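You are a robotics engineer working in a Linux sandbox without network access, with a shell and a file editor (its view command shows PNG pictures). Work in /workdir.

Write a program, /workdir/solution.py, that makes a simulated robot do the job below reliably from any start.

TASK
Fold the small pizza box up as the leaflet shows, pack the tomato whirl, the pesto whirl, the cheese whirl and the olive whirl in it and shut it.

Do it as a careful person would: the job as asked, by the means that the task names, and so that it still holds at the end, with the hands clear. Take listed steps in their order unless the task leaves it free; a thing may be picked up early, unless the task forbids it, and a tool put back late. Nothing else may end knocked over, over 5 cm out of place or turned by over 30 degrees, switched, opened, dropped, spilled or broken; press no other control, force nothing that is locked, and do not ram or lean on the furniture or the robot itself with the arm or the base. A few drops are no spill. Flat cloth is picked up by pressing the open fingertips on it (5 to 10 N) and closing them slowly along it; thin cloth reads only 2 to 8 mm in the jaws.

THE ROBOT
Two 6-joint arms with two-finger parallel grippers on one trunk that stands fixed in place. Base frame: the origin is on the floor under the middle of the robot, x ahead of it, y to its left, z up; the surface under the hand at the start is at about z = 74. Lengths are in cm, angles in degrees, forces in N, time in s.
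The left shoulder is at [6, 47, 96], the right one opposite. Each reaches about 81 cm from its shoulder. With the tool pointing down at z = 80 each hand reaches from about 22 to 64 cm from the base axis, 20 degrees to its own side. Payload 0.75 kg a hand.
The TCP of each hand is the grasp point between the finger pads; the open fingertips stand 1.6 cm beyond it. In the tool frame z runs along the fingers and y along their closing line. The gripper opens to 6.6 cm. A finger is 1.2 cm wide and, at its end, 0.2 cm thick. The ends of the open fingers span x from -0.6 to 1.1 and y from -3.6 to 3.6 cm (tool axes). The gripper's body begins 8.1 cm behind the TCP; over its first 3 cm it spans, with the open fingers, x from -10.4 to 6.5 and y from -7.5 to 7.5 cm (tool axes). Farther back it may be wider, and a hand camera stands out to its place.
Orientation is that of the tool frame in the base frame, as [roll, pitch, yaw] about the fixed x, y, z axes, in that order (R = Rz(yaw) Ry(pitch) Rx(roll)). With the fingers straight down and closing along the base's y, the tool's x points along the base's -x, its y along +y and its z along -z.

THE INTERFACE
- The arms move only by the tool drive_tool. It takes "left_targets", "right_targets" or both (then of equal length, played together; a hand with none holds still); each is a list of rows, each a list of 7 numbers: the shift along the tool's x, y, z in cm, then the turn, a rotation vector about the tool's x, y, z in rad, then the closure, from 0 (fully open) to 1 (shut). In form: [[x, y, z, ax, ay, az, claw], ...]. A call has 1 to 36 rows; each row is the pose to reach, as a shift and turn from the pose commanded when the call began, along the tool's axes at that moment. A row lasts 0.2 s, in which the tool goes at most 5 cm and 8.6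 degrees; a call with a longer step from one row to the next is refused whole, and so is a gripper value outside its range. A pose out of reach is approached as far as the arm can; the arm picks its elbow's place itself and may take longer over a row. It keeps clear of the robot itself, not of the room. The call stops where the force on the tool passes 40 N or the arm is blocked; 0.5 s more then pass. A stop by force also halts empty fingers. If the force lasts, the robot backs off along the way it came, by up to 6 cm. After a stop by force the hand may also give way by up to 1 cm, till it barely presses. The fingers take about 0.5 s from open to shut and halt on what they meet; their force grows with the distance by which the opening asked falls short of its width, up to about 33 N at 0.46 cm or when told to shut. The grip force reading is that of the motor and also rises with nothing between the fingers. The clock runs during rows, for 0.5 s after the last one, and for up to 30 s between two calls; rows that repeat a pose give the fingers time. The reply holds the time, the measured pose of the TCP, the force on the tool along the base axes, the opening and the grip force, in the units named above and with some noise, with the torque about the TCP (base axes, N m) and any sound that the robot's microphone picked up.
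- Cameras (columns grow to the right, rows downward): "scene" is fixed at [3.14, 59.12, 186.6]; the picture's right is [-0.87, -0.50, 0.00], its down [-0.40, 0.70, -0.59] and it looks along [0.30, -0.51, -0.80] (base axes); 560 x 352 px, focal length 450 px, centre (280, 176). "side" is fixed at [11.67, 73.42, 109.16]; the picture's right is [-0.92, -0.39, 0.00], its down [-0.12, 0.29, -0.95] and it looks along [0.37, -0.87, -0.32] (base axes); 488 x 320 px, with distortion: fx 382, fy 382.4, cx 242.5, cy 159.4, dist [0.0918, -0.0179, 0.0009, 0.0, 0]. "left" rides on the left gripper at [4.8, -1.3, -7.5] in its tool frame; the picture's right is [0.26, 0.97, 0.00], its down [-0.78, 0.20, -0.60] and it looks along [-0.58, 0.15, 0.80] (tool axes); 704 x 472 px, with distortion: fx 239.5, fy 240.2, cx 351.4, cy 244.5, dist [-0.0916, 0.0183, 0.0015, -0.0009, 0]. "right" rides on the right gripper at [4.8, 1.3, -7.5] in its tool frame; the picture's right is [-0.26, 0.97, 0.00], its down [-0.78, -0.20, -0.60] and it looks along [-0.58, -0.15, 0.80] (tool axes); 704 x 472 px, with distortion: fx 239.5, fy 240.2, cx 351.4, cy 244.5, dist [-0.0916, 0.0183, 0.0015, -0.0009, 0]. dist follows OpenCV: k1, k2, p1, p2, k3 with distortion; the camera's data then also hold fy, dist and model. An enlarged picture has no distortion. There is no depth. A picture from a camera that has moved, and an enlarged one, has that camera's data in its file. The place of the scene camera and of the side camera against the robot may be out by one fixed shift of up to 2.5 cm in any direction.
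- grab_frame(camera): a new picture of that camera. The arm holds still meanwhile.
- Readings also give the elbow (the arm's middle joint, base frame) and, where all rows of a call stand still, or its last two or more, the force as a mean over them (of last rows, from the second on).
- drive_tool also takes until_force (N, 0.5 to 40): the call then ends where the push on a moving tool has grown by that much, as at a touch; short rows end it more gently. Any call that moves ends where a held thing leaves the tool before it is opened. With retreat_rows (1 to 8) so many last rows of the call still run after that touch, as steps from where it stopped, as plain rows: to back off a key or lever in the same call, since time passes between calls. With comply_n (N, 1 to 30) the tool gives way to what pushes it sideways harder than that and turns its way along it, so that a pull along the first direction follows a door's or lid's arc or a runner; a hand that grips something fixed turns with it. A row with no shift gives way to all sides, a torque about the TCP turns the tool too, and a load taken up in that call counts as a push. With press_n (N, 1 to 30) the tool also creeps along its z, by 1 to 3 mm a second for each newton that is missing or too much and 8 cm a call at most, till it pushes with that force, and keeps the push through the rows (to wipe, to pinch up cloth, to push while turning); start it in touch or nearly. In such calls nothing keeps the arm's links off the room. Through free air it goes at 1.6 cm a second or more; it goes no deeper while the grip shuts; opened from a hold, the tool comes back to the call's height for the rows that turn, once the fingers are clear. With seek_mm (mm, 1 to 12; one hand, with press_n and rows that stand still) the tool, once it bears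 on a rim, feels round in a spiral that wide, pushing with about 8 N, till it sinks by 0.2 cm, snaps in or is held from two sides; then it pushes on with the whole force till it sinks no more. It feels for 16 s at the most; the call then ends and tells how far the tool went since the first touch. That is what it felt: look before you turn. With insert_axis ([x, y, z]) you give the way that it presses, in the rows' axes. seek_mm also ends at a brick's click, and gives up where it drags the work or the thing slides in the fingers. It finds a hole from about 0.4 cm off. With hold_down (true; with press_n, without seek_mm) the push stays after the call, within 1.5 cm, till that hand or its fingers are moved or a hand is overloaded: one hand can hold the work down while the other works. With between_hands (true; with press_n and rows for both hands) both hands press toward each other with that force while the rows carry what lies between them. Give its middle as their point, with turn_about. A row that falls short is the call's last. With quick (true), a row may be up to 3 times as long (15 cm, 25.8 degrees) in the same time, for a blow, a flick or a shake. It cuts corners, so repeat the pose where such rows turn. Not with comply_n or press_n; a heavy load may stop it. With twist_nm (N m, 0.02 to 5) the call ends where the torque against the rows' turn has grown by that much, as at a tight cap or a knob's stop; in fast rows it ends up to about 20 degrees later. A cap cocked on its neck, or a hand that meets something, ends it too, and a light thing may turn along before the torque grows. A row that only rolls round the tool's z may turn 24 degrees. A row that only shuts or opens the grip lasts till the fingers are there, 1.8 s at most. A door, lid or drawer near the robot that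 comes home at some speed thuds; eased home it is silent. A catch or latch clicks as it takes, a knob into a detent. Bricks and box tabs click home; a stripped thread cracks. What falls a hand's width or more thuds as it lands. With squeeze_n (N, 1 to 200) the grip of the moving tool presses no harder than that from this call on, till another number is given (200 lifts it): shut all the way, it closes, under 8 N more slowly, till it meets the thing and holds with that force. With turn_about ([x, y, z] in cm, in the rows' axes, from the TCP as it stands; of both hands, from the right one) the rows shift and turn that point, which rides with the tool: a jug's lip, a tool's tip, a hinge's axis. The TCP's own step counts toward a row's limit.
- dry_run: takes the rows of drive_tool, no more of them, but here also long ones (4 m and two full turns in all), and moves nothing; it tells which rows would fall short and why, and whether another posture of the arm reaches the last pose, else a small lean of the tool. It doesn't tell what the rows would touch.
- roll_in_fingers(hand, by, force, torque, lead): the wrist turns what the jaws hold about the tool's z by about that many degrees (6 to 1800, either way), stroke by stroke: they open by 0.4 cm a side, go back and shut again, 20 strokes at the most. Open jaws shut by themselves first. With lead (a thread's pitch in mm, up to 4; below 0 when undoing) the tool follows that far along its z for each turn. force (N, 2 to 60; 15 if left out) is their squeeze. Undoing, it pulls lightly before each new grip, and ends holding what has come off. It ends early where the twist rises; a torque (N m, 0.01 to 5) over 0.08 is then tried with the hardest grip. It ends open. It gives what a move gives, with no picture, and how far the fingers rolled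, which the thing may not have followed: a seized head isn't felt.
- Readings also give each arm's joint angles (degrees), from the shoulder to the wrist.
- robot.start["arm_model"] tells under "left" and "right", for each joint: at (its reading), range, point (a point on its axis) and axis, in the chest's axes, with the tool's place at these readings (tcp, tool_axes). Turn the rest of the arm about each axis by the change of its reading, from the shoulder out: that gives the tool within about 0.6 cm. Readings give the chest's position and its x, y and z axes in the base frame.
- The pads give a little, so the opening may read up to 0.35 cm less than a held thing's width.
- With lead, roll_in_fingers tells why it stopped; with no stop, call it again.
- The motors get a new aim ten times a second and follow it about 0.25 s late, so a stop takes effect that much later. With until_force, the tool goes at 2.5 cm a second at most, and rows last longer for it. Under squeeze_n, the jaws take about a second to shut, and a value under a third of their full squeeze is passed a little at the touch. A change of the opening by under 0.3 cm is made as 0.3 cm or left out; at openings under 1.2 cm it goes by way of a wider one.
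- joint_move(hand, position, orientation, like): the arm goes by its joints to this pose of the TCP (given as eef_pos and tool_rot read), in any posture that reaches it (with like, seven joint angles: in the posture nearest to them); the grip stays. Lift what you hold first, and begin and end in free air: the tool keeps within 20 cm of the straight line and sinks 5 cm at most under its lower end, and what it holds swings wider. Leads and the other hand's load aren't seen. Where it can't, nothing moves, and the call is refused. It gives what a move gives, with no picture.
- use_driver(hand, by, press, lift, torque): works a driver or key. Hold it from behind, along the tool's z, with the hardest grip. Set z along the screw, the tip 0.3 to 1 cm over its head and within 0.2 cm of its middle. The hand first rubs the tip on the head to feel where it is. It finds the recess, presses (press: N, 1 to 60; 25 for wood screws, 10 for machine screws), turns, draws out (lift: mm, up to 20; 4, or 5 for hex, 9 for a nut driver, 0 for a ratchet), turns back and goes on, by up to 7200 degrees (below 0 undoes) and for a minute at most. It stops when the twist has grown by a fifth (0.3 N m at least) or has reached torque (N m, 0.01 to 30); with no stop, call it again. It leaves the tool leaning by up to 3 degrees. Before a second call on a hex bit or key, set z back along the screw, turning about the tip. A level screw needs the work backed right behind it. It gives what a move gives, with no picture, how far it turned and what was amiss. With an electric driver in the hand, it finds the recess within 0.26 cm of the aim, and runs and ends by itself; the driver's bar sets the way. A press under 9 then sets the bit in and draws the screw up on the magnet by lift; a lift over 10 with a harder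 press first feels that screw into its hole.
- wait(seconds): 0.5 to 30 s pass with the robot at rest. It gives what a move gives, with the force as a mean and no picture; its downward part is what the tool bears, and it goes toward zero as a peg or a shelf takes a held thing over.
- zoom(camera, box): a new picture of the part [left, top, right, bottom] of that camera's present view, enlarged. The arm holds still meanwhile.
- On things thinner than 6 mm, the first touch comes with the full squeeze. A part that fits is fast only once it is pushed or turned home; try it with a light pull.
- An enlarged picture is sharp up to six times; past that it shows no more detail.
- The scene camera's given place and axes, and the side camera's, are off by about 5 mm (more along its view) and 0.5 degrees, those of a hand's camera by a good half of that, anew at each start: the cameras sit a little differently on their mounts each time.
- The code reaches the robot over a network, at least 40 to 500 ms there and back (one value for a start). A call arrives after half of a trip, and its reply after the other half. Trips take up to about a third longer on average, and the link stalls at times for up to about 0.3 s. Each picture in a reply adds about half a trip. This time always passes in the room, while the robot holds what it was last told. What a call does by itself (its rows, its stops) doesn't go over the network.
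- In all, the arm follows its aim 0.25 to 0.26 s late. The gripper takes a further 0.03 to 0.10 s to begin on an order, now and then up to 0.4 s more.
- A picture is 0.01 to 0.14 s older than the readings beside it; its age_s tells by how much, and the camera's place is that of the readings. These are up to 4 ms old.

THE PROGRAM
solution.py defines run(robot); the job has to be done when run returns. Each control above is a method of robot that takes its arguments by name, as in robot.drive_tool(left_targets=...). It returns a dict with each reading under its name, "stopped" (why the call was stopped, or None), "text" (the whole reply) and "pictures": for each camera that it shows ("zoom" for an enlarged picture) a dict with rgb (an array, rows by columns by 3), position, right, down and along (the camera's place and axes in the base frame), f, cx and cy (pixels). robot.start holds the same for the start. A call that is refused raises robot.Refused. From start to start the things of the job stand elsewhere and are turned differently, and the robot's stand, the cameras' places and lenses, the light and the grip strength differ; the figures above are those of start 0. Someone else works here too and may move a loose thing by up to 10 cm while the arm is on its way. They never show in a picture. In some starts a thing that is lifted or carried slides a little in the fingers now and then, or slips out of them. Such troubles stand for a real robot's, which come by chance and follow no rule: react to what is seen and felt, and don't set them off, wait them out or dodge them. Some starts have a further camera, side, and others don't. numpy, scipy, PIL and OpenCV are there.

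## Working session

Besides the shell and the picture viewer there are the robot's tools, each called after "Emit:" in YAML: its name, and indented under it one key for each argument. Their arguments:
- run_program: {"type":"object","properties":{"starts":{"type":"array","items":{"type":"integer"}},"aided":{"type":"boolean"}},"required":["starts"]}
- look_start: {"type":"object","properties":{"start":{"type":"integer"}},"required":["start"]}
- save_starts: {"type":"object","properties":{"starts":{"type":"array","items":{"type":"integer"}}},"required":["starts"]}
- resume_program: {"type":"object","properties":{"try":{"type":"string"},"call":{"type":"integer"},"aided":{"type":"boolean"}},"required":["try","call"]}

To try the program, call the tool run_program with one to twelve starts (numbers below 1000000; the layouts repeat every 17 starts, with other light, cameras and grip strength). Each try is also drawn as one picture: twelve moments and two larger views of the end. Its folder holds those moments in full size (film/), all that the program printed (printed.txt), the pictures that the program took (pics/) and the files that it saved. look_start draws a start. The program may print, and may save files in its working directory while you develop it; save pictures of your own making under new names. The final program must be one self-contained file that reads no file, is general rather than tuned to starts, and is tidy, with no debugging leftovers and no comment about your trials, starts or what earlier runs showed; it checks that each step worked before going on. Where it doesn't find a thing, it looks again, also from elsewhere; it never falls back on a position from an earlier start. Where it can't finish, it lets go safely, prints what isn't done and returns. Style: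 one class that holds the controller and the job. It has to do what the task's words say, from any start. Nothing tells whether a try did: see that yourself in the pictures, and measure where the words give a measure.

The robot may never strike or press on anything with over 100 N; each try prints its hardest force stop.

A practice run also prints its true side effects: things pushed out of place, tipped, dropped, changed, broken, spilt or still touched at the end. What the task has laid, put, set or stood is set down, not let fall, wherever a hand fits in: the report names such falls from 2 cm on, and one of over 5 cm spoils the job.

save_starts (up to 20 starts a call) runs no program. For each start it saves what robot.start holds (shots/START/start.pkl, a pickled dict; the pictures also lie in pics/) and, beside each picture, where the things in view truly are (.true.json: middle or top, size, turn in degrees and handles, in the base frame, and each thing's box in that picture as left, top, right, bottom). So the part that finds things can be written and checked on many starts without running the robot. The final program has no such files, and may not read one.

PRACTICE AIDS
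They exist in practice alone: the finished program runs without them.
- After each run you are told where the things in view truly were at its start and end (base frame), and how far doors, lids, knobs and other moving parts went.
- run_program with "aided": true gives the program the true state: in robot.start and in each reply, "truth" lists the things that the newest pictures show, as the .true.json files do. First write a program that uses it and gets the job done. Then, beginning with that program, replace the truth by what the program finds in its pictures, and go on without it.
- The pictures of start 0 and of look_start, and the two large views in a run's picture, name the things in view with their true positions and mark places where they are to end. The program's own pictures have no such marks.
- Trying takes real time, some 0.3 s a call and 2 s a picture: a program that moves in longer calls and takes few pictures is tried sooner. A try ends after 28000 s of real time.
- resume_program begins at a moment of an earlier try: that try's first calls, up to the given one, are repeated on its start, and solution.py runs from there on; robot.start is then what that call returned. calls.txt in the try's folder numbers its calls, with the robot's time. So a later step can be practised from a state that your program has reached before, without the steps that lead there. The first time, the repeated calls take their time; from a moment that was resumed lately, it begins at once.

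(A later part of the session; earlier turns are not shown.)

```bash
cd /workdir && cat p0_head.py; cat p1_arm.py
```

```text
"""Fold the small pizza box as its leaflet shows, pack the four whirls in it and shut it.

Lengths are in cm, angles in degrees and forces in N. The box frame has its origin under the
middle of the base, x toward the right side wall, y toward the lid and z up.
"""
import re
from contextlib import suppress
from functools import partial
from types import SimpleNamespace

import cv2
import numpy as np
from scipy.spatial import ConvexHull
from scipy.spatial.transform import Rotation

HANDS = ("left", "right")
UP = np.array([0.0, 0.0, 1.0])
DOWN = np.diag([-1.0, 1.0, -1.0])

# The gripper and the arm.
OPEN, HAND, REACH = 6.6, 21.6, 58.5
PARKING = {"left": (34, 36, 96), "right": (32, -28, 98)}
LOOKOUTS = {"left": [(36, 14), (44, 24), (32, 28), (44, 6)], "right": [(40, -34), (50, -20), (46, -6), (32, -22)]}
TIP = np.array([0.3, 0.0, 1.6])
FINGER = np.array([[1.56, 1.37, -1.4], [0.99, -0.02, 1.6], [-0.01, -0.03, 1.6], [-1.04, 0.23, -1.4]])
BODY = np.array([[0, 7.5, -8.1], [0, -7.5, -8.1], [6.5, 0, -7], [-10.4, 0, -8.1], [-6, 0, -8.1], [0, 0, -8.1]])
PLATFORM = (18.8, 85.5)
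JOINTS = [0, 1, 3, 4, 5, 6]
STICTION = np.array([0.16, 1.08, 0.5, 0.18, 0.28, 0.2])
WEIGHT, WEIGHT_BEHIND = 9.5, 18.4
STIFFNESS = np.array([230.0, 205.0, 300.0, 36.0, 108.0, 36.0])

# The blank: name, parent, a point of the crease, the way out from it, and the right half's outline.
CARD = 0.3
SPINE = [
    ("base", None, (0, 0), (0, 1), [(8.15, -8.65), (8.15, 8.65)]),
    ("front", "base", (0, -8.65), (0, -1), [(8.3, -8.65), (8.3, -13.75)]),
    ("top", "front", (0, -13.75), (0, -1), [(7.9, -13.75), (7.9, -14.5)]),
    ("inner", "top", (0, -14.5), (0, -1),
     [(7.9, -14.5), (7.6, -19.5), (6.2, -19.5), (6.1, -19.8), (2.9, -19.8), (2.8, -19.5)]),
    ("back", "base", (0, 8.65), (0, 1), [(8.15, 8.65), (8.15, 13.75)]),
    ("lid", "back", (0, 13.75), (0, 1), [(7.7, 13.75), (7.7, 14.35), (7.7, 29.3), (7.7, 30.05)]),
    ("flap", "lid", (0, 30.05), (0, 1), [(7.15, 30.05), (6.05, 34.35)]),
]
PAIRS = [
    ("side", "base", (8.15, 0), (1, 0), [(8.15, -8.33), (13.25, -8.33), (13.25, 8.33), (8.15, 8.33)]),
    ("front ear", "side", (10.8, -8.33), (0, -1),
     [(8.44, -8.33), (13.1, -8.33), (13.1, -12.4), (12.1, -14.35), (8.44, -14.35)]),
    ("back ear", "side", (10.8, 8.33), (0, 1),
     [(8.44, 8.33), (13.1, 8.33), (13.1, 12.15), (12.1, 14.15), (8.44, 14.15)]),
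    ("wing", "lid", (7.7, 22), (1, 0),
     [(7.7, 14.35), (8.7, 14.6), (9.6, 15.35), (10.8, 16.8), (12, 19.1), (12, 27.75), (7.7, 29.3)]),
]
SLOT = [(2.65, -8.33), (6.35, -8.33), (6.35, -7.87), (2.65, -7.87)]
SIDES = {"right": 1, "left": -1}

# A fingertip lifts a flat panel only if it lies square to the edge: how far to turn and lean it where it slips.
SKEW = (3.5, 4.5)

# The strip that becomes the front wall, and its shapes: flat, curled, raised, half up, sprung open and rolled in.
STRIP = ("front", "top", "inner")
SHAPES = [dict(zip(STRIP, angles)) for angles in
          ((0, 0, 0), (0, 1, 13), (15, 2, 15), (30, 4, 18), (42, 4, 18), (50, 48, 22), (51, 42, 62), (90, 85, 95))]

# The shapes of the back wall and the lid: laid back, sprung open, ajar and shut.
LIDS = [dict(back=30, lid=0), dict(back=48, lid=15), dict(back=53, lid=35), dict(back=53, lid=55, flap=70),
        dict(back=88, lid=80, flap=95), dict(back=90, lid=92, flap=88)]

# The whirls, the height at which the tray bears them, their places in the box and the way in.
WHIRL_RADIUS, WHIRL_HEIGHT, TRAY = 2.6, 2.2, 0.4
PLACES = [(2.3, 2.5), (-3.9, 2.5), (2.3, -3.7), (-3.9, -3.7)]
ENTRY = -135

# How far below a whirl's top the fingertips take it: as a rule, and where they have to stay above the tray's rim.
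GRIP, SHALLOW_GRIP = 1.6, 1.1

# What is estimated: each arm's joint offsets, the box's place and turn, and the angle of each crease.
OFFSETS = {"left": slice(0, 6), "right": slice(6, 12)}
PLACE, TURN, FOLDS = slice(12, 15), slice(15, 18), slice(18, 33)


class PizzaBoxJob:
    def __init__(self, robot):
        self.robot = robot
        self.reading = robot.start
        self.table, self.loose, self.limit, self.clicks, self.dropped = None, None, 60.5, 0, False
        self.missed = []
        self.random = np.random.default_rng(0)
        self.state = np.zeros(FOLDS.stop)
        self.state[PLACE], self.state[TURN] = (40, 10, 74), (0, 0, 180)
        self.spread = np.diag(np.r_[[1.5, 1.5, 1.5, 2.5, 3, 3.5] * 2, 30, 30, 0.3, 0.1, 0.1, 90, [0.2] * 15] ** 2)
        self.build_blank()
        self.arms = {hand: self.build_arm(hand) for hand in HANDS}
        for hand in HANDS:
            self.resume(hand)

    # ------------------------------------------------------------------ geometry

    @staticmethod
    def rot(axis, degrees=1.0):
        return cv2.Rodrigues(np.radians(np.asarray(axis, float) * degrees))[0]

    @staticmethod
    def rotvec(matrix):
        return Rotation.from_matrix(matrix).as_rotvec(degrees=True)

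    @staticmethod
    def unit(vector):
        return vector / (np.linalg.norm(vector, axis=-1, keepdims=True) + 1e-9)

    @staticmethod
    def wrap(degrees):
        return (degrees + 180) % 360 - 180

    def pointing(self, yaw, lean=0.0, toward=0.0):
        """Fingers down and turned by yaw, then leant so that the tips point toward an azimuth."""
        return self.rot(self.rot(UP, toward) @ [0, -1, 0], lean) @ self.rot(UP, yaw) @ DOWN

    # ------------------------------------------------------------------ the arms

    def build_arm(self, hand):
        model = self.reading["arm_model"][hand]
        chest, axes = np.array(self.reading["chest position"]), np.array(self.reading["chest axes"])
        return SimpleNamespace(
            zero=np.array(model["at"])[JOINTS],
            limits=np.array(model["range"])[JOINTS].T,
            points=np.array(model["point"])[JOINTS] @ axes + chest,
            axes=self.unit(np.array(model["axis"])[JOINTS] @ axes),
            tcp=np.array(model["tcp"]) @ axes + chest,
            frame=Rotation.from_matrix((np.array(model["tool_axes"]) @ axes).T).as_matrix(),
            gap=OPEN, mount=np.zeros(6), trust=0, cast=None, held=None)

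    def joints(self, hand):
        return np.array(self.reading[hand + "_joint angles"], float)[JOINTS]

    def forward(self, hand, joints):
        """The fingertips' middle, the tool's axes, and each joint's point and axis."""
        arm = self.arms[hand]
        turn, shift, points, axes = np.eye(3), np.zeros(3), [], []
        for point, axis, angle in zip(arm.points, arm.axes, joints - arm.zero):
            points.append(turn @ point + shift)
            axes.append(turn @ axis)
            turn = turn @ self.rot(axis, angle)
            shift = points[-1] - turn @ point
        frame = turn @ arm.frame
        return turn @ arm.tcp + shift + frame @ TIP, frame, np.array(points), np.array(axes)

    def eased(self, hand, tip, frame):
        """The tool's axes, leant about the fingertips as far as it takes to keep the wrist in reach."""
        line = tip - self.arms[hand].points[1]
        length = np.linalg.norm(line)
        most = np.arccos(np.clip((length ** 2 + HAND ** 2 - REACH ** 2) / (2 * length * HAND), -1, 1))
        lean = np.degrees(np.arccos(frame[:, 2] @ line / length) - most)
        return self.rot(self.unit(np.cross(frame[:, 2], line)), max(lean, 0)) @ frame

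    def inverse(self, hand, tip, frame, seed, margin=0.0):
        """The joint readings at which the hand truly has this pose, and by how much they miss it."""
        low, high = self.arms[hand].limits
        offsets, joints, frame = self.state[OFFSETS[hand]], np.array(seed, float), self.eased(hand, tip, frame)
        for _ in range(40):
            at, axes_now, points, axes = self.forward(hand, joints + offsets)
            error = np.r_[tip - at, 0.35 * self.rotvec(frame @ axes_now.T)]
            if np.abs(error).max() < 2e-3:
                break
            slope = np.c_[np.radians(np.cross(axes, at - points)), 0.35 * axes].T
            step = slope.T @ np.linalg.solve(slope @ slope.T + 1e-4 * np.eye(6), error)
            joints = np.clip(joints + step * min(1, 17 / np.abs(step).max()), low + margin, high - margin)
        return joints, np.linalg.norm(error)

    def posture(self, hand, goal):
        """Joint angles for a pose, found afresh, and by how much they miss it."""
        arm = self.arms[hand]
        seed = np.array([0.0, 20, 70, 0, 85, 0])
        bearing = [np.degrees(np.arctan2(*(point - arm.points[0])[1::-1]))
                   for point in (self.forward(hand, seed)[0], goal.tip - HAND * goal.frame[:, 2])]
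        seed[0] = np.sign(arm.axes[0, 2]) * self.wrap(bearing[1] - bearing[0])
        found = [self.inverse(hand, goal.tip, goal.frame, seed + [0, 0, 0, 0, 0, roll], 3) for roll in (0, 110, -110)]
        return min(found, key=lambda posture: round(posture[1], 1))

    def strain(self, hand, goals):
        """How awkward a path is: the worst miss, and else how near the wrist comes to the end of its roll."""
        joints, worst = self.posture(hand, goals[0])[0], 0
        for goal in goals:
            joints, miss = self.inverse(hand, goal.tip, goal.frame, joints, 3)
            worst = max(worst, 100 * miss + abs(joints[5]))
        return worst

    def pose(self, hand):
        """Where the fingertips' middle and the tool's axes truly are."""
        return self.forward(hand, self.joints(hand) + self.state[OFFSETS[hand]])[:2]

    def opening(self, hand):
        return self.reading[hand + "_opening"]

    @staticmethod
    def goal(tip=None, frame=None, gap=None, push=(0, 0, 0), finger=0.0, rest=0):
        """A pose and opening to reach, the force to exert there at this place along the jaws, and rows to stay."""
        return SimpleNamespace(tip=tip, frame=frame, gap=gap, push=np.array(push, float), finger=finger, rest=rest)

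    def lead(self, hand, joints, wrench=np.zeros(6)):
        """How far the soft joints must be told ahead to bear the hand and exert this force and torque."""
        tip, frame, points, axes = self.forward(hand, joints + self.state[OFFSETS[hand]])
        wrench = wrench + WEIGHT * np.r_[UP, np.cross(UP, WEIGHT_BEHIND * frame[:, 2])]
        return np.degrees(np.c_[np.cross(axes, tip - points), axes] @ wrench / 100 / STIFFNESS)

    def resume(self, hand):
        """Take up an arm that has been told to stay where it is."""
        arm = self.arms[hand]
        arm.aim, arm.sense, arm.load, arm.gain = self.joints(hand), np.zeros(6), np.zeros(6), 0.8
        tip, frame = self.forward(hand, arm.aim + 0.75 * self.lead(hand, arm.aim))[:2]
        arm.sent = tip - frame @ TIP, frame

    def recover(self, hand):
        """A stop of one hand leaves both told to stay where they are: give the other its push again."""
        other = HANDS[hand == "left"]
        push = self.arms[other].load[:3]
        self.resume(hand)
        self.resume(other)
        if push.any():
            self.move(other, self.goal(push=push))

    def plan(self, hand, goals, step, turn, hold):
        """Rows of joint angles, with the lead that the soft and sticky joints need to get there."""
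        arm = self.arms[hand]
        offsets = self.state[OFFSETS[hand]]
        joints, sense, load, gap = arm.aim, arm.sense, arm.load, arm.gap
        tip, frame = self.forward(hand, joints + offsets)[:2]
        rows, before = [], joints + self.lead(hand, joints, load)
        for goal in goals:
            end_tip = tip if goal.tip is None else np.array(goal.tip, float)
            end_frame = frame if goal.frame is None else goal.frame
            end_gap = gap if goal.gap is None else goal.gap
            swing = self.rotvec(end_frame @ frame.T)
            end_load = np.r_[goal.push, np.cross(end_frame[:, 1] * goal.finger, goal.push)]
            count = int(np.ceil(max(1, np.linalg.norm(end_tip - tip) / step, np.linalg.norm(swing) / turn,
                                    np.linalg.norm(end_load[:3] - load[:3]) / 5)))
            for part in np.arange(1, count + 1) / count:
                at = tip + part * (end_tip - tip)
                wrench = load + part * (end_load - load)
                reached, miss = self.inverse(hand, at, self.rot(swing, part) @ frame, joints)
                if miss > 0.5:
                    raise RuntimeError(f"the {hand} hand can't reach {np.round(at, 1)}")
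                lead = self.lead(hand, reached, wrench)
                sense = np.clip(sense + (reached + lead - before) / 0.15, -1, 1)
                joints, before = reached, reached + lead
                rows.append(SimpleNamespace(aim=joints, sense=sense, load=wrench, gap=gap + part * (end_gap - gap),
                                            joints=before + STICTION * sense))
            rows += rows[-1:] * goal.rest
            tip, frame, gap, load = end_tip, end_frame, end_gap, end_load
        rows += rows[-1:] * max(hold, int(gap != arm.gap))
        gaps = [arm.gap] + [row.gap for row in rows]
        return [SimpleNamespace(**{**vars(row), "gap": late}) for row, late in zip(rows, gaps)]

    def steps(self, hand, rows):
        """The tool poses to command for these rows, none too far from the one before."""
        queue, (last_tcp, last_frame) = [], self.arms[hand].sent
        for row in rows:
            tip, frame = self.forward(hand, row.joints)[:2]
            shift, swing = tip - frame @ TIP - last_tcp, self.rotvec(frame @ last_frame.T)
            count = int(np.ceil(max(1, np.linalg.norm(shift) / 4.8, np.linalg.norm(swing) / 8.3)))
            for part in np.arange(1, count + 1) / count:
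                queue.append((last_tcp + part * shift, self.rot(swing, part) @ last_frame, row))
            last_tcp, last_frame = queue[-1][:2]
        return queue

    def move(self, hand, *goals, step=2.5, turn=6.0, hold=0, carrying=False, **options):
        """Go through the goals. False if the hand was stopped on the way or lost what it was carrying."""
        arm = self.arms[hand]
        queue = self.steps(hand, self.plan(hand, goals, step, turn, hold))
        while queue:
            chunk, (origin, axes) = queue[:36], arm.sent
            rows = [np.r_[(tcp - origin) @ axes, np.radians(self.rotvec(axes.T @ frame)),
                          np.clip(1 - row.gap / OPEN, 0, 1)].tolist() for tcp, frame, row in chunk]
            self.reading = self.robot.drive_tool(**{hand + "_targets": rows}, **options)
            stopped = self.reading["stopped"]
            self.clicks += self.reading["text"].count("click")
            number = re.search(r"row (\d+)", stopped or "")
            done = min(int(number.group(1)), len(chunk)) if number else len(chunk)
            (tcp, frame, row), queue = chunk[done - 1], queue[done:]
            arm.sent, arm.aim, arm.sense, arm.load, arm.gap = (tcp, frame), row.aim, row.sense, row.load, row.gap
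            if stopped:
                self.recover(hand)
                if carrying or "left the tool" not in stopped:
                    return False
                queue = self.steps(hand, [row] + [entry[2] for entry in queue])
        return "out of reach" not in self.reading["text"]

    def go(self, hand, *goals, **options):
        if not self.move(hand, *goals, **options):
            raise RuntimeError(f"the {hand} hand was stopped")

    def settle(self, hand, goal, within=0.2):
        """Reach a pose in free air exactly, and learn what pose the arm was truly told."""
        arm, goals = self.arms[hand], []
        change = self.posture(hand, goal)[0] - arm.aim
        start, count = self.pose(hand)[0], int(abs(change[5]) / 60)
        for part in np.arange(1, count + 1) / (count + 1):
            midway = self.forward(hand, arm.aim + part * change + self.state[OFFSETS[hand]])[1]
            goals.append(self.goal(start + part * (goal.tip - start), midway))
        for _ in range(3):
            self.go(hand, *goals, self.goal(goal.tip, goal.frame, goal.gap), turn=8)
            goals = []
            (aimed, aimed_frame), (now, now_frame) = (self.forward(hand, q)[:2] for q in (arm.aim, self.joints(hand)))
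            miss, arm.aim = np.linalg.norm(now - aimed), self.joints(hand)
            if miss > 3:
                raise RuntimeError(f"the {hand} hand is held back")
            tcp, sent = arm.sent
            turned = self.rot(self.rotvec(now_frame @ aimed_frame.T), arm.gain) @ sent
            arm.sent = tcp + (sent - turned) @ TIP + arm.gain * (now - aimed), turned
            arm.gain = max(0.7 * arm.gain, 0.4)
            if miss < within:
                break

    def travel(self, hand, goal, within=0.6):
        """Go to a pose in free air, over whatever part of the box is in the way."""
        tip, card = self.pose(hand)[0], self.outline()
        apart = np.linalg.norm((card[:, None] - np.linspace(tip, goal.tip, 12))[..., :2], axis=2).min(1)
        clear = (card[:, 2] + np.select([apart < 7, apart < 13], [2.5, -2.5], -99)).max()
        if np.linalg.norm(goal.tip - tip) > 4:
            if tip[2] < clear - 0.5:
                self.go(hand, self.goal(np.r_[tip[:2], clear]))
            if goal.tip[2] < clear - 0.5:
                self.settle(hand, self.goal(np.r_[goal.tip[:2], clear], goal.frame, goal.gap), 3)
        self.settle(hand, goal, within)

    def lift(self, hand, height=10):
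        self.go(hand, self.goal(), self.goal(self.pose(hand)[0] + height * UP))

    def park(self, hand):
        place = np.array(PARKING[hand], float)
        if np.linalg.norm(self.pose(hand)[0] - place) > 3:
            self.travel(hand, self.goal(place, DOWN, OPEN), 3)

    def back_off(self, hand):
        """Open the jaws and draw the hand back and up."""
        tip, frame = self.pose(hand)
        self.arms[hand].gap = self.opening(hand)
        if tip[2] < self.outline()[:, 2].max() + 3:
            self.move(hand, self.goal(gap=min(self.opening(hand) + 2, OPEN), rest=3),
                      self.goal(tip + 5 * (UP - frame[:, 2])), step=1.5, squeeze_n=200)
```

```bash
cd /workdir && cat p3_see.py; sed -n 1,125p p4_job.py
```

```text
    # ------------------------------------------------------------------ seeing

    def take(self, hand):
        """A new picture of a hand's camera. The clearest view of the open fingers tells how the camera sits."""
        arm, picture = self.arms[hand], self.robot.grab_frame(camera=hand)["pictures"][hand]
        if arm.trust < 0.85 and self.opening(hand) > OPEN - 0.2:
            arm.trust, arm.mount = max((arm.trust, arm.mount), self.find_mount(self.prepare(hand, picture)),
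                                       key=lambda fit: fit[0])
        return self.prepare(hand, picture)

    def prepare(self, hand, picture):
        """A picture's colours and its camera's place on the tool."""
        joints = self.joints(hand)
        tip, frame = self.forward(hand, joints)[:2]
        axes = Rotation.from_matrix(np.array([picture[key] for key in ("right", "down", "along")]).T).as_matrix()
        logs = np.log(cv2.GaussianBlur(picture["rgb"].astype(np.float32), (0, 0), 0.7) + 6)
        view = SimpleNamespace(
            hand=hand, joints=joints, rgb=picture["rgb"], gap=self.opening(hand), size=np.array(logs.shape[1::-1]),
            seat=(np.array(picture["position"]) - tip) @ frame + TIP, sight=frame.T @ axes,
            focal=np.array([picture["f"], picture.get("fy") or picture["f"]]),
            centre=np.array([picture["cx"], picture["cy"]], float),
            lens=np.zeros(5) if picture.get("dist") is None else np.array(picture["dist"], float),
            light=logs.mean(2), warm=logs[..., 0] - logs[..., 2])
        arm = self.arms[hand]
        if arm.cast is None:
            arm.cast = np.clip(np.median(view.warm[-60:, np.r_[:90, -90:0]]), -0.15, 0.15)
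        view.warm -= arm.cast
        view.card = np.clip((view.warm - np.interp(view.light, np.log([190, 230]), [0.12, 0.03])) / 0.1, 0, 1)
        view.fingers = self.own_fingers(view)
        view.free = 1 - cv2.dilate(self.dark_parts(view) | view.fingers, np.ones((7, 7)))
        glare = np.interp(view.light, np.log([222, 236]), [0, 1])
        view.layers = np.dstack([view.light, view.warm, np.maximum(view.card, glare), view.free]).astype(np.float32)
        return view

    @staticmethod
    def dark_parts(view):
        """Broad, dark and colourless patches: the arms and the tray."""
        dark = ((np.abs(cv2.blur(view.warm, (3, 3))) < 0.17) & (view.light < np.log(95))).astype(np.uint8)
        dark = cv2.morphologyEx(dark, cv2.MORPH_OPEN, np.ones((3, 3)))
        dark = cv2.morphologyEx(dark, cv2.MORPH_CLOSE, np.ones((5, 5)))
        count, patches = cv2.connectedComponents(dark)
        broad = np.zeros(count, np.uint8)
        broad[np.unique(patches[cv2.morphologyEx(dark, cv2.MORPH_OPEN, np.ones((15, 15))) > 0])] = 1
        return broad[patches]

    def own_fingers(self, view):
        mask = np.zeros(view.light.shape, np.uint8)
        camera = self.on_tool(view, self.arms[view.hand].mount)
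        for sign in (1, -1):
            outer, first, second, inner = self.project(view, camera, (FINGER + [0, view.gap / 2, 0]) * [1, sign, 1])
            wedge = [first + 700 * self.unit(outer - first), first, second, second + 700 * self.unit(inner - second)]
            cv2.fillConvexPoly(mask, np.round(wedge).astype(np.int32), 1)
        held = self.arms[view.hand].held
        if held is not None:
            cv2.fillConvexPoly(mask, cv2.convexHull(np.round(self.project(view, camera, held)).astype(np.int32)), 1)
        return mask

    def on_tool(self, view, mount):
        return view.seat + mount[:3], self.rot(mount[3:]) @ view.sight

    def camera(self, view, state):
        """Where the camera truly was, its axes, and the points and axes of the joints that carried it."""
        tip, frame, points, axes = self.forward(view.hand, view.joints + state[OFFSETS[view.hand]])
        seat, sight = self.on_tool(view, self.arms[view.hand].mount)
        return tip + frame @ (seat - TIP), frame @ sight, points, axes

    @staticmethod
    def project(view, camera, points):
        local = (points - camera[0]) @ camera[1]
        depth = np.maximum(local[..., 2], 0.05)
        x, y = local[..., 0] / depth, local[..., 1] / depth
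        k1, k2, p1, p2, k3 = view.lens
        r = np.minimum(x * x + y * y, 6)
        bent = [x * k + 2 * p1 * x * y + p2 * (r + 2 * x * x), y * k + p1 * (r + 2 * y * y) + 2 * p2 * x * y]
        return np.stack(bent, -1) * view.focal + view.centre

    @staticmethod
    def sample(layer, pixels):
        pixels = np.clip(pixels, -9, 9999).astype(np.float32)
        return cv2.remap(layer, pixels[..., 0], pixels[..., 1], cv2.INTER_LINEAR)

    def find_mount(self, view):
        """How the camera sits on the hand, from the outlines of the two open fingers."""
        points, tangents = [], []
        for sign in (1, -1):
            corners = (FINGER + [0, view.gap / 2, 0]) * [1, sign, 1]
            for start, end, count in zip(corners, corners[1:], (10, 4, 10)):
                points += [start + (k + 1) / (count + 1) * (end - start) for k in range(count)]
                tangents += [sign * (end - start)] * count
        points, tangents = np.array(points), np.array(tangents)
        grey, doubt, best = np.exp(view.light), np.array([0.35, 0.35, 0.45, 0.3, 0.3, 0.3]), (-1, None)
        for attempt in range(8):
            mount = self.random.normal(0, doubt) * (attempt > 0)
            for reach in (20, 14, 8, 5, 3, 2):
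                pixels = self.project(view, self.on_tool(view, mount), points)
                along = self.unit(self.project(view, self.on_tool(view, mount), points + 0.01 * tangents) - pixels)
                normal, steps = along[:, ::-1] * [-1, 1], np.arange(-reach, reach + 0.1, 0.25)
                profile = self.sample(grey, pixels[:, None] + steps[:, None] * normal[:, None])
                rise = (profile[:, 4:] - profile[:, :-4]) / (profile[:, :-4] + 20)
                miss, strength = steps[2:-2][rise.argmax(1)], np.clip(rise.max(1) / 0.15, 0, 1)
                slope = np.array([((self.project(view, self.on_tool(view, mount + 0.01 * unit), points) - pixels)
                                   * normal).sum(1) * 100 for unit in np.eye(6)]).T
                step = np.zeros(6)
                for _ in range(4):
                    weight = strength / (1 + ((slope @ step - miss) / (0.3 * reach)) ** 2)
                    step = np.linalg.solve(slope.T @ (slope * weight[:, None]) + np.diag(doubt ** -2),
                                           slope.T @ (weight * miss) - mount / doubt ** 2)
                mount = mount + step
            best = max(best, (weight.mean(), mount), key=lambda fit: fit[0])
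        return best

    def edges(self, view, state, panels, reach):
        """Where these panels' edges should show, and how much like an edge the picture is across each."""
        rim, camera = self.rim, self.camera(view, state)
        turns, shifts = self.panel_frames(state)
        eye = np.einsum("pij,pi->pj", turns, camera[0] - shifts)
        face = CARD * (eye[:, 2] > CARD / 2)
        fold = np.where(rim.fold >= 0, state[FOLDS][rim.fold], 0)
        i = np.flatnonzero(panels[rim.panel] & ((rim.fold < 0) | (fold > 25)))
        own = rim.panel[i]
        inset = face[own] / 2 * np.tan(np.radians(np.clip(fold[i], 0, 130)) / 2)
        flat = rim.point[i] + face[own, None] * UP - inset[:, None] * rim.out[i]
        points = np.einsum("nij,nj->ni", turns[own], flat) + shifts[own]
        pixels = self.project(view, camera, points)
        local = (points[None] - shifts[:, None]) @ turns - eye[:, None]
        part = (face - eye[:, 2])[:, None] / (local[..., 2] + 1e-9)
        hidden = self.panel_at(eye[:, None] + part[..., None] * local) == np.arange(len(turns))[:, None]
        hidden &= (part > 0) & ((1 - part) * np.linalg.norm(points - camera[0], axis=1) > 0.25)
        shown = ~hidden.any(0) & ((pixels > 4) & (pixels < view.size - 5)).all(1)
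        if shown.sum() < 2:
            return None
        i, own, points, pixels = i[shown], own[shown], points[shown], pixels[shown]
        moves = np.stack([self.project(view, camera, points + 0.01 * unit) - pixels for unit in np.eye(3)], 2) * 100
        along = np.einsum("nij,njk,nk->ni", moves, turns[own], rim.along[i]) * rim.length[i, None]
        normal = self.unit(along)[:, ::-1] * [1, -1]
        slope = np.einsum("ni,nij->nj", normal, moves)
        outward = np.sign(np.einsum("nj,njk,nk->n", slope, turns[own], rim.out[i]))[:, None]
        normal, slope, steps = normal * outward, slope * outward, np.arange(-reach - 3, reach + 4)
        line = pixels[:, None] + steps[:, None] * normal[:, None]
        profile = sum(self.sample(view.layers, line + k * along[:, None]) for k in (-0.3, 0, 0.3)) / 3
        change = np.linalg.norm(profile[:, 2:, :2] - profile[:, :-2, :2], axis=2) / 0.1
        middle = change[:, 2:-2]
        peak = np.clip(middle / (np.maximum(change[:, 1:-3], change[:, 3:-1]) + 1e-6), 0, 1) ** 4
        free = np.minimum(profile[:, :-6, 3], profile[:, 6:, 3]) > 0.99
        like = middle ** 2 / (1 + middle ** 2) * peak * (0.1 + 0.9 * profile[:, :-6, 2]) * free
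        facing = (eye[own, 2] - CARD / 2) / np.linalg.norm(points - camera[0], axis=1)
        weight = np.minimum(np.linalg.norm(along, axis=1) / 10, 1) * np.minimum((facing / 0.12) ** 2, 1)
        return SimpleNamespace(own=own, points=points, pixels=pixels, slope=slope, like=like, steps=steps[3:-3],
                               weight=weight, free=free[:, reach],
                               crease=rim.fold[i] >= 0, camera=camera, turns=turns, shifts=shifts)

    def agreement(self, view, state, panels, blur=1.5):
        """The evidence for these panels being there, and how much of their edges is in view."""
        edges = self.edges(view, state, panels, int(2 * blur) + 1)
        if edges is None:
            return 0.0, 0.0
        found = (edges.like * np.exp(-0.5 * (edges.steps / blur) ** 2)).max(1)
        weight = edges.weight * edges.free * np.where(edges.crease, 0.3, 1)
        return (weight * (found - 0.3)).sum(), weight.sum()

    def refine(self, view, state, panels, blurs):
        """Pull the model's edges onto the picture's, against what was known before."""
        prior = information = np.linalg.inv(self.spread)
        for blur in blurs:
            edges = self.edges(view, state, panels, int(2.5 * blur) + 1)
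            if edges is None:
                break
            odds = edges.like * np.exp(-0.5 * (edges.steps / blur) ** 2)
            total = odds.sum(1) + 1e-9
            miss = odds @ edges.steps / total
            scatter = odds @ edges.steps ** 2 / total - miss ** 2
            weight = 0.3 * edges.weight * total / (total + 0.3) / (scatter + 0.15 * blur ** 2 + 1)

            def swing(pivots, axes):
                arms = np.cross(edges.points[:, None] - pivots, edges.slope[:, None])
                return np.radians((arms * axes).sum(2))

            creases = np.einsum("pij,pj->pi", edges.turns, self.crease) + edges.shifts
            hinges = np.einsum("pij,pj->pi", edges.turns, self.hinge)
            slope = np.zeros((len(miss), len(state)))
            slope[:, OFFSETS[view.hand]] = -swing(*edges.camera[2:])
            slope[:, PLACE] = edges.slope
            slope[:, TURN] = swing(state[PLACE], np.eye(3))
            slope[:, FOLDS] = swing(creases, hinges) * self.carried[edges.own]
            step = np.zeros(len(state))
            for _ in range(3):
                robust = weight / (1 + ((slope @ step - miss) / (blur + 0.5)) ** 2)
                information = slope.T @ (slope * robust[:, None]) + prior
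                step = np.linalg.solve(information, slope.T @ (robust * miss) + prior @ (self.state - state))
            state = state + step
        return state, information

    def surprise(self, state):
        change = state - self.state
        return change @ np.linalg.solve(self.spread, change)

    def fit(self, view, starts=()):
        """The state that best explains a picture, how sure it is, and the evidence for it."""
        doubts = np.sqrt(np.diag(self.spread)[FOLDS])
        loose = doubts > 6
        firm = ~self.carried[:, loose].any(1)
        everything = np.ones(len(loose), bool)
        if not len(starts):
            root = np.linalg.cholesky(self.spread)
            starts = [self.state + root @ self.random.normal(0, 1.2, len(root)) * (k > 0) for k in range(8)]
        fits = []
        for k, start in enumerate(starts):
            start = np.r_[start[:FOLDS.start], self.state[FOLDS]]
            state = self.refine(view, start, firm, (16, 12, 9, 6, 4, 3, 2))[0]
            evidence, amount = self.agreement(view, state, firm)
            fits.append((evidence - 0.3 * self.surprise(state), state))
            if k >= 1 and max(fit[0] for fit in fits) > max(0.45 * amount, 25):
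                break
        state = max(fits, key=lambda fit: fit[0])[1]
        for _ in range(2 if loose.sum() > 1 else 1):
            for i in np.flatnonzero(loose):
                later = loose & self.carried[:, i] & (np.arange(len(loose)) != i)
                panels = self.carried[:, i] & ~self.carried[:, later].any(1)
                mean = self.state[FOLDS][i]
                angles = np.arange(0, min(mean + 4 * doubts[i], 110), 2.5)
                scores = []
                for angle in angles:
                    state[FOLDS.start + i] = angle
                    odd = np.log1p(((angle - mean) / doubts[i]) ** 2)
                    scores.append(self.agreement(view, state, panels, 2.5)[0] - 0.5 * odd)
                state[FOLDS.start + i] = angles[np.argmax(scores)]
        state, information = self.refine(view, state, everything, (3, 2.5, 2, 1.5, 1.2))
        evidence, amount = self.agreement(view, state, everything)
        return SimpleNamespace(state=state, spread=np.linalg.inv(information), evidence=evidence, amount=amount)

    def candidates(self, view, reach, swing):
        """Likely places of the box around the expected one, by the card's colour in and around its outline."""
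        upright = np.r_[self.state[:12], 0, 0, self.state[PLACE][2], 0, 0, 0, self.state[FOLDS]]
        turns, shifts = self.panel_frames(upright)
        rim, pick = self.rim, np.flatnonzero(self.rim.fold < 0)[::3]
        points, signs = [], []
        for offset in (-1.2, 1.2):
            flat, own = rim.point[pick] + offset * rim.out[pick], rim.panel[pick]
            placed = np.einsum("nij,nj->ni", turns[own], flat) + shifts[own]
            keep = (self.panel_at(flat) < 0) & (placed[:, 2] < shifts[0][2] + 1) if offset > 0 else own >= 0
            points.append(placed[keep])
            signs.append(np.full(keep.sum(), -np.sign(offset) / max(keep.sum(), 1)))
        points, signs = np.vstack(points), np.concatenate(signs)
        card = view.card * np.clip((0.95 - view.warm) / 0.15, 0, 1)
        layer = cv2.GaussianBlur(((2 * card - 1) * view.free).astype(np.float32), (0, 0), 3)
        grid = np.arange(-reach, reach + 0.1, 1.5)
        places = np.stack(np.meshgrid(grid, grid, [0.0]), -1).reshape(-1, 3) + [*self.state[PLACE][:2], 0]
        camera, found = self.camera(view, self.state), []
        for yaw in self.yaw + np.arange(-swing, swing + 0.1, 6):
            pixels = self.project(view, camera, points @ self.rot(UP, yaw).T + places[:, None])
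            scores = self.sample(layer, pixels) @ signs
            found.append((scores.max(), *places[scores.argmax(), :2], yaw))
        starts = []
        for _, x, y, yaw in sorted(found, reverse=True)[:8]:
            starts.append(self.state.copy())
            starts[-1][[PLACE.start, PLACE.start + 1, TURN.stop - 1]] = x, y, yaw
        return starts

    def locate(self, view, shapes=(), reach=12, swing=36):
        """Update the estimate from a picture, trying each of these shapes. False if the box isn't found."""
        self.spread[OFFSETS[view.hand], OFFSETS[view.hand]] += np.diag([0.1, 0.1, 0.15, 0.3, 0.3, 0.2]) ** 2
        self.disturb(0.05, 0.2, 0.1)
        known, fits = (self.state, self.spread), []
        for moved in (False, True):
            for shape in shapes or [{}]:
                self.state, self.spread = known[0].copy(), known[1].copy()
                for name, angle in shape.items():
                    self.expect(name, angle, min(2 + angle / 2, 5.9))
                if moved:
                    self.disturb(0.7 * reach, 0.6 * swing)
                fits.append((moved, self.fit(view, self.candidates(view, reach, swing) if moved else ())))
            best = max(fits, key=lambda fit: fit[1].evidence - 6 * fit[0])[1]
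            if best.evidence >= max(0.35 * best.amount, 15):
                break
        found = best.evidence >= max(0.15 * best.amount, 8)
        self.state, self.spread = (best.state, best.spread) if found else known
        self.state[FOLDS] = np.maximum(self.state[FOLDS], -0.5)
        return found

    def look(self, hand, shapes=()):
        if not self.locate(self.take(hand), shapes):
            raise RuntimeError("the box isn't where it was expected")

    def overlook(self, hand, x, y):
        """A picture from high above a point, with the camera looking nearly straight down."""
        self.travel(hand, self.goal(np.array([x, y, self.state[PLACE][2] + 25]), self.pointing(0, 25, 180), OPEN), 3)
        return self.take(hand)

    def find_box(self, swing, shapes=()):
        """Look for the box from one place after another, and give the picture that shows it."""
        for x, y in LOOKOUTS["left"]:
            view = self.overlook("left", x, y)
            if self.locate(view, shapes, 27, swing):
                return view
        raise RuntimeError("the box isn't to be seen")

    def find_table(self, views):
        """The edges of the table around the blank, as outward normals and distances from the origin."""
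        points = []
        for view in views:
            plane, logs, shown = self.from_above(view, self.state[PLACE], 40, self.state[PLACE][2], 0.5)
            blank = cv2.dilate((self.panel_at(self.in_box(plane)) >= 0).astype(np.uint8), np.ones((7, 7)))
            top, light = (logs[..., 0] - logs[..., 2] - self.arms[view.hand].cast < -0.15) & shown, logs.mean(2)
            beside = light[top & (cv2.dilate(blank, np.ones((13, 13))) > blank)]
            top &= light > (np.median(beside) - 0.35 if beside.size else 0)
            top = cv2.morphologyEx(top.astype(np.uint8), cv2.MORPH_OPEN, np.ones((5, 5)))
            patches = cv2.connectedComponents(top | blank)[1]
            points.append(plane[(patches == patches[80, 80]) & (top > 0)])
        self.table = ConvexHull(np.vstack(points + [self.outline()])[:, :2]).equations

    def find_things(self):
        """Find the blank, the table and the tray."""
        first = self.take("left")
        self.locate(first, reach=27, swing=177)
        self.find_whirls()
        self.find_table([first, self.find_box(177)])
        self.limit = max(self.limit, self.outline()[:, 0].max() + 1)

    def from_above(self, view, middle, reach, height, pitch):
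        """A picture laid on a level plane: the plane's points, their log colours, and which ones are in view."""
        grid = np.arange(-reach, reach + 0.01, pitch)
        plane = np.stack(np.broadcast_arrays(middle[0] + grid[:, None], middle[1] + grid, height), -1)
        pixels = self.project(view, self.camera(view, self.state), plane)
        logs = np.log(self.sample(cv2.GaussianBlur(view.rgb.astype(np.float32), (0, 0), 0.7), pixels) + 6)
        return plane, logs, self.sample(1.0 - view.fingers, pixels) > 0.99

    def whirls(self, view, middle, reach, height=None):
        """The whirls around a point, best first: round, golden things with a rim and a spiral."""
        height = height or self.state[PLACE][2] + TRAY + WHIRL_HEIGHT
        plane, logs, shown = self.from_above(view, middle, reach + 4, height, 0.15)
        shown = cv2.erode(shown.astype(np.float32), np.ones((5, 5)))
        x, y = np.mgrid[-28:29, -28:29] * 0.15
        radius, bearing = np.hypot(x, y), np.arctan2(y, x)

        def mean(layer, low, high, wave=1):
            ring = (radius >= low) & (radius < high)
            return (cv2.filter2D(layer * shown, -1, ring * wave / ring.sum())
                    / np.maximum(cv2.filter2D(shown, -1, ring / ring.sum()), 0.7))

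        down, across = np.gradient(cv2.GaussianBlur(logs, (0, 0), 0.7), axis=(0, 1))
        energy = (down ** 2 + across ** 2).sum(2) + 0.04 ** 2
        straight, slanted = (down ** 2 - across ** 2).sum(2) / energy, 2 * (down * across).sum(2) / energy
        spiral, rim = (mean(straight, low, high, np.cos(2 * bearing)) + mean(slanted, low, high, np.sin(2 * bearing))
                       for low, high in ((0.6, 2.2), (2.3, 2.9)))
        golden = np.clip(logs[..., :2].mean(2) - logs[..., 2] - 0.7 * self.arms[view.hand].cast, 0, 1)
        inner = mean(golden, 0, 2.5)
        score = (0.4 * spiral + 0.6 * rim + 0.5 * (inner - mean(golden, 3.4, 4.2))) * np.clip(inner / 0.4, 0, 1)
        found = []
        peaks = (score == cv2.dilate(score, np.ones((41, 41)))) & (score > 0.55)
        for i, j in np.argwhere(peaks[26:-26, 26:-26]) + 26:
            colours = logs[i - 11:i + 12, j - 11:j + 12].mean((0, 1))
            weight = np.maximum(score[i - 2:i + 3, j - 2:j + 3] - 0.9 * score[i, j], 0)[..., None]
            top = (plane[i - 2:i + 3, j - 2:j + 3] * weight).sum((0, 1)) / weight.sum()
            found.append(SimpleNamespace(top=top, score=score[i, j], red=colours[0] - colours[1],
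                                         light=colours[:2].mean(), raised=False))
        return sorted(found, key=lambda whirl: -whirl.score)

    def find_raised(self, whirls, view, aside):
        """Tell by a second picture from aside which whirls lie on something, and correct their tops."""
        tip, frame = self.pose("right")
        self.travel("right", self.goal(tip + aside, frame))
        other = self.take("right")
        for whirl in whirls:
            for twin in self.whirls(other, whirl.top, 3)[:1]:
                rays = [self.camera(seen, self.state)[0] - top for seen, top in ((view, whirl.top), (other, twin.top))]
                ray, apart = rays[0] / rays[0][2], rays[0] / rays[0][2] - rays[1] / rays[1][2]
                rise = (twin.top - whirl.top) @ apart / (apart @ apart)
                if rise > 0.7:
                    whirl.top, whirl.raised = whirl.top + min(rise + 0.3, WHIRL_HEIGHT) * ray, True
        self.travel("right", self.goal(tip, frame))

    # ------------------------------------------------------------------ placing the box

    def facing(self, hand):
        """The azimuth from this hand's end of the box toward the other."""
        return self.yaw + (90 if hand == "left" else -90)

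    def hover(self, hand, place, shapes=()):
        """Bring the hand over a pose that depends on the box, look, and correct till it is there."""
        for _ in range(4):
            self.travel(hand, place())
            self.look(hand, shapes)
            if np.linalg.norm(place().tip - self.pose(hand)[0]) < 1.5:
                return

    def carried_to(self, places, points):
        """Points that go with the box, were it at each of these places (x, y, yaw)."""
        x, y, z = self.in_box(np.array(points)).T
        moved = places[:, :1] + 1j * places[:, 1:2] + (x + 1j * y) * np.exp(1j * np.radians(places[:, 2:]))
        return np.stack(np.broadcast_arrays(moved.real, moved.imag, z + self.state[PLACE][2]), -1)

    def off_whirls(self, points):
        """The level distance of each point from the nearest loose whirl."""
        return np.linalg.norm(points[..., None, :2] - self.loose[:, :2], axis=-1).min(-1)

    def slack(self, places, work):
        """For each place of the box, the least room that it and these poses of the hands have to spare."""
        card, level = self.carried_to(places, self.outline()[::6]), self.state[PLACE][2]
        borne = [self.spot(x, y) for x in (-6, 6) for y in (-6, 6)]
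        margins = [self.limit - card[..., 0], self.off_whirls(card) - np.where(card[..., 2] > level + 8, 9, 7)]
        for hand, goals in work.items():
            body = self.carried_to(places, np.vstack([goal.tip + (BODY - TIP) @ goal.frame.T for goal in goals]))
            wrists = self.carried_to(places, [goal.tip - HAND * goal.frame[:, 2] for goal in goals])
            reach = np.linalg.norm(wrists - self.arms[hand].points[1], axis=2)
            margins += [REACH - reach, reach - 28, (body[..., ::2] - PLATFORM).max(2),
                        np.where(body[..., 2] < level + 4, 2 * (self.off_whirls(body) - 6.5), 9)]
            borne += [goal.tip + goal.finger * goal.frame[:, 1] for goal in goals if goal.push.any()]
        beyond = self.carried_to(places, borne)[..., :2] @ self.table[:, :2].T + self.table[:, 2]
        return np.hstack(margins + [-1 - beyond.max(2)]).min(1)

    def walls(self):
        """The walls that stand, so that the box can be taken by them."""
        return [wall for wall in ("front", "right side", "left side") if self.angle(wall) > 60]

    def arrange(self, home, **work):
        """Move the box, if need be, to where the hands can take up these poses; an idle hand is parked."""
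        yaws = np.arange(156, 235, 6) if self.walls() else self.yaw
        grid = np.stack(np.meshgrid(np.arange(28, 49), np.arange(0, 27), yaws), -1).reshape(-1, 3)
        places = np.vstack([[*self.state[PLACE][:2], self.yaw], grid])
        scores = (np.minimum(self.slack(places, work), 2) - 0.1 * np.linalg.norm(places[:, :2] - home, axis=1)
                  - 0.06 * np.abs(self.wrap(places[:, 2] - 180)))
        best = places[scores.argmax()]
        if scores[0] < scores.max() - 1 and not self.is_at(best):
            self.park("right")
            self.bring(best)
        for hand in HANDS:
            if hand not in work:
                self.park(hand)

    def is_at(self, place):
        """Whether the base lies as it would at a place, and the lid too if the box can be turned."""
        points = np.array([self.spot(0, 0), self.spot(0, 22)])
        base, lid = np.linalg.norm(self.carried_to(place[None], points)[0] - points, axis=1)
        return base < 1.5 and (lid < 2.2 or not self.walls())

    def handle(self, place):
        """The wall by which the left hand best slides the box to a place, if it can get at any."""
        def merit(wall):
            return min(self.slack(ends, {"left": [self.on_wall(wall, 0)]}).sum(), 0) + (wall == "front")

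        ends = np.array([[*self.state[PLACE][:2], self.yaw], place])
        return max([wall for wall in self.walls() if self.on_wall(wall, 0).tip[0] > PLATFORM[0] + 6.5],
                   key=merit, default=None)

    def bring(self, place):
        """Slide the box to a place (x, y, yaw): by a wall if one stands, else under the fingertips."""
        def above():
            return self.on_wall(self.handle(place), OPEN, 12) if self.handle(place) else self.on_base(8)

        pulls = 0
        for _ in range(7):
            self.hover("left", above)
            if self.is_at(place) or pulls == 2:
                return
            wall, shift = self.handle(place), np.r_[place[:2] - self.state[PLACE][:2], 0]
            if wall:
                self.pull(wall, shift, self.wrap(place[2] - self.yaw))
                pulls += 1
            else:
                self.drag(shift * min(1.4, 8 / np.linalg.norm(shift)))
        self.look("left")

    def on_base(self, height, press=0.0):
        return self.goal(self.spot(0, 0, height), self.pointing(self.facing("left")), OPEN, -press * UP)

    def drag(self, shift):
        """Press the left fingertips on the base and slide it; it follows them only in part."""
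        self.settle("left", self.on_base(1.2))
        self.go("left", self.on_base(CARD), self.on_base(CARD, 10), step=0.5)
        self.state[PLACE] += shift
        self.move("left", self.on_base(CARD, 10), step=0.7)
        self.lift("left", 8)
        self.state[PLACE] -= 0.35 * shift
        self.disturb(0.5 + 0.2 * np.linalg.norm(shift), 3)

    def on_wall(self, wall, gap, height=2.5):
        """The left hand's jaws round the finished front wall or a side wall."""
        if wall == "front":
            return self.goal(self.spot(0, -8.28, height), self.pointing(self.yaw + 180), gap)
        out = SIDES[wall.split()[0]] * (8.15 + 3 / np.tan(np.radians(self.angle(wall))))
        return self.goal(self.spot(out, -2, height), self.pointing(self.facing("left")), gap)

    def pull(self, wall, shift, turn):
        """Take a wall in the left hand's jaws and slide the box by it."""
        self.settle("left", self.on_wall(wall, 3.5, 6.5))
        self.go("left", self.on_wall(wall, 3.5), step=1)
        self.go("left", self.goal(gap=0), hold=4, squeeze_n=10)
        goals = []
        for _ in range(6):
            self.state[PLACE] += shift / 6
            self.state[TURN] += turn / 6 * UP
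            goals.append(self.on_wall(wall, 0))
        self.disturb(0.5 + 0.05 * np.linalg.norm(shift), 3 + 0.1 * abs(turn))
        self.go("left", *goals, step=1, turn=3, hold=2)
        self.go("left", self.on_wall(wall, 3.5), self.goal(rest=2), self.on_wall(wall, OPEN, 12), squeeze_n=200)
```

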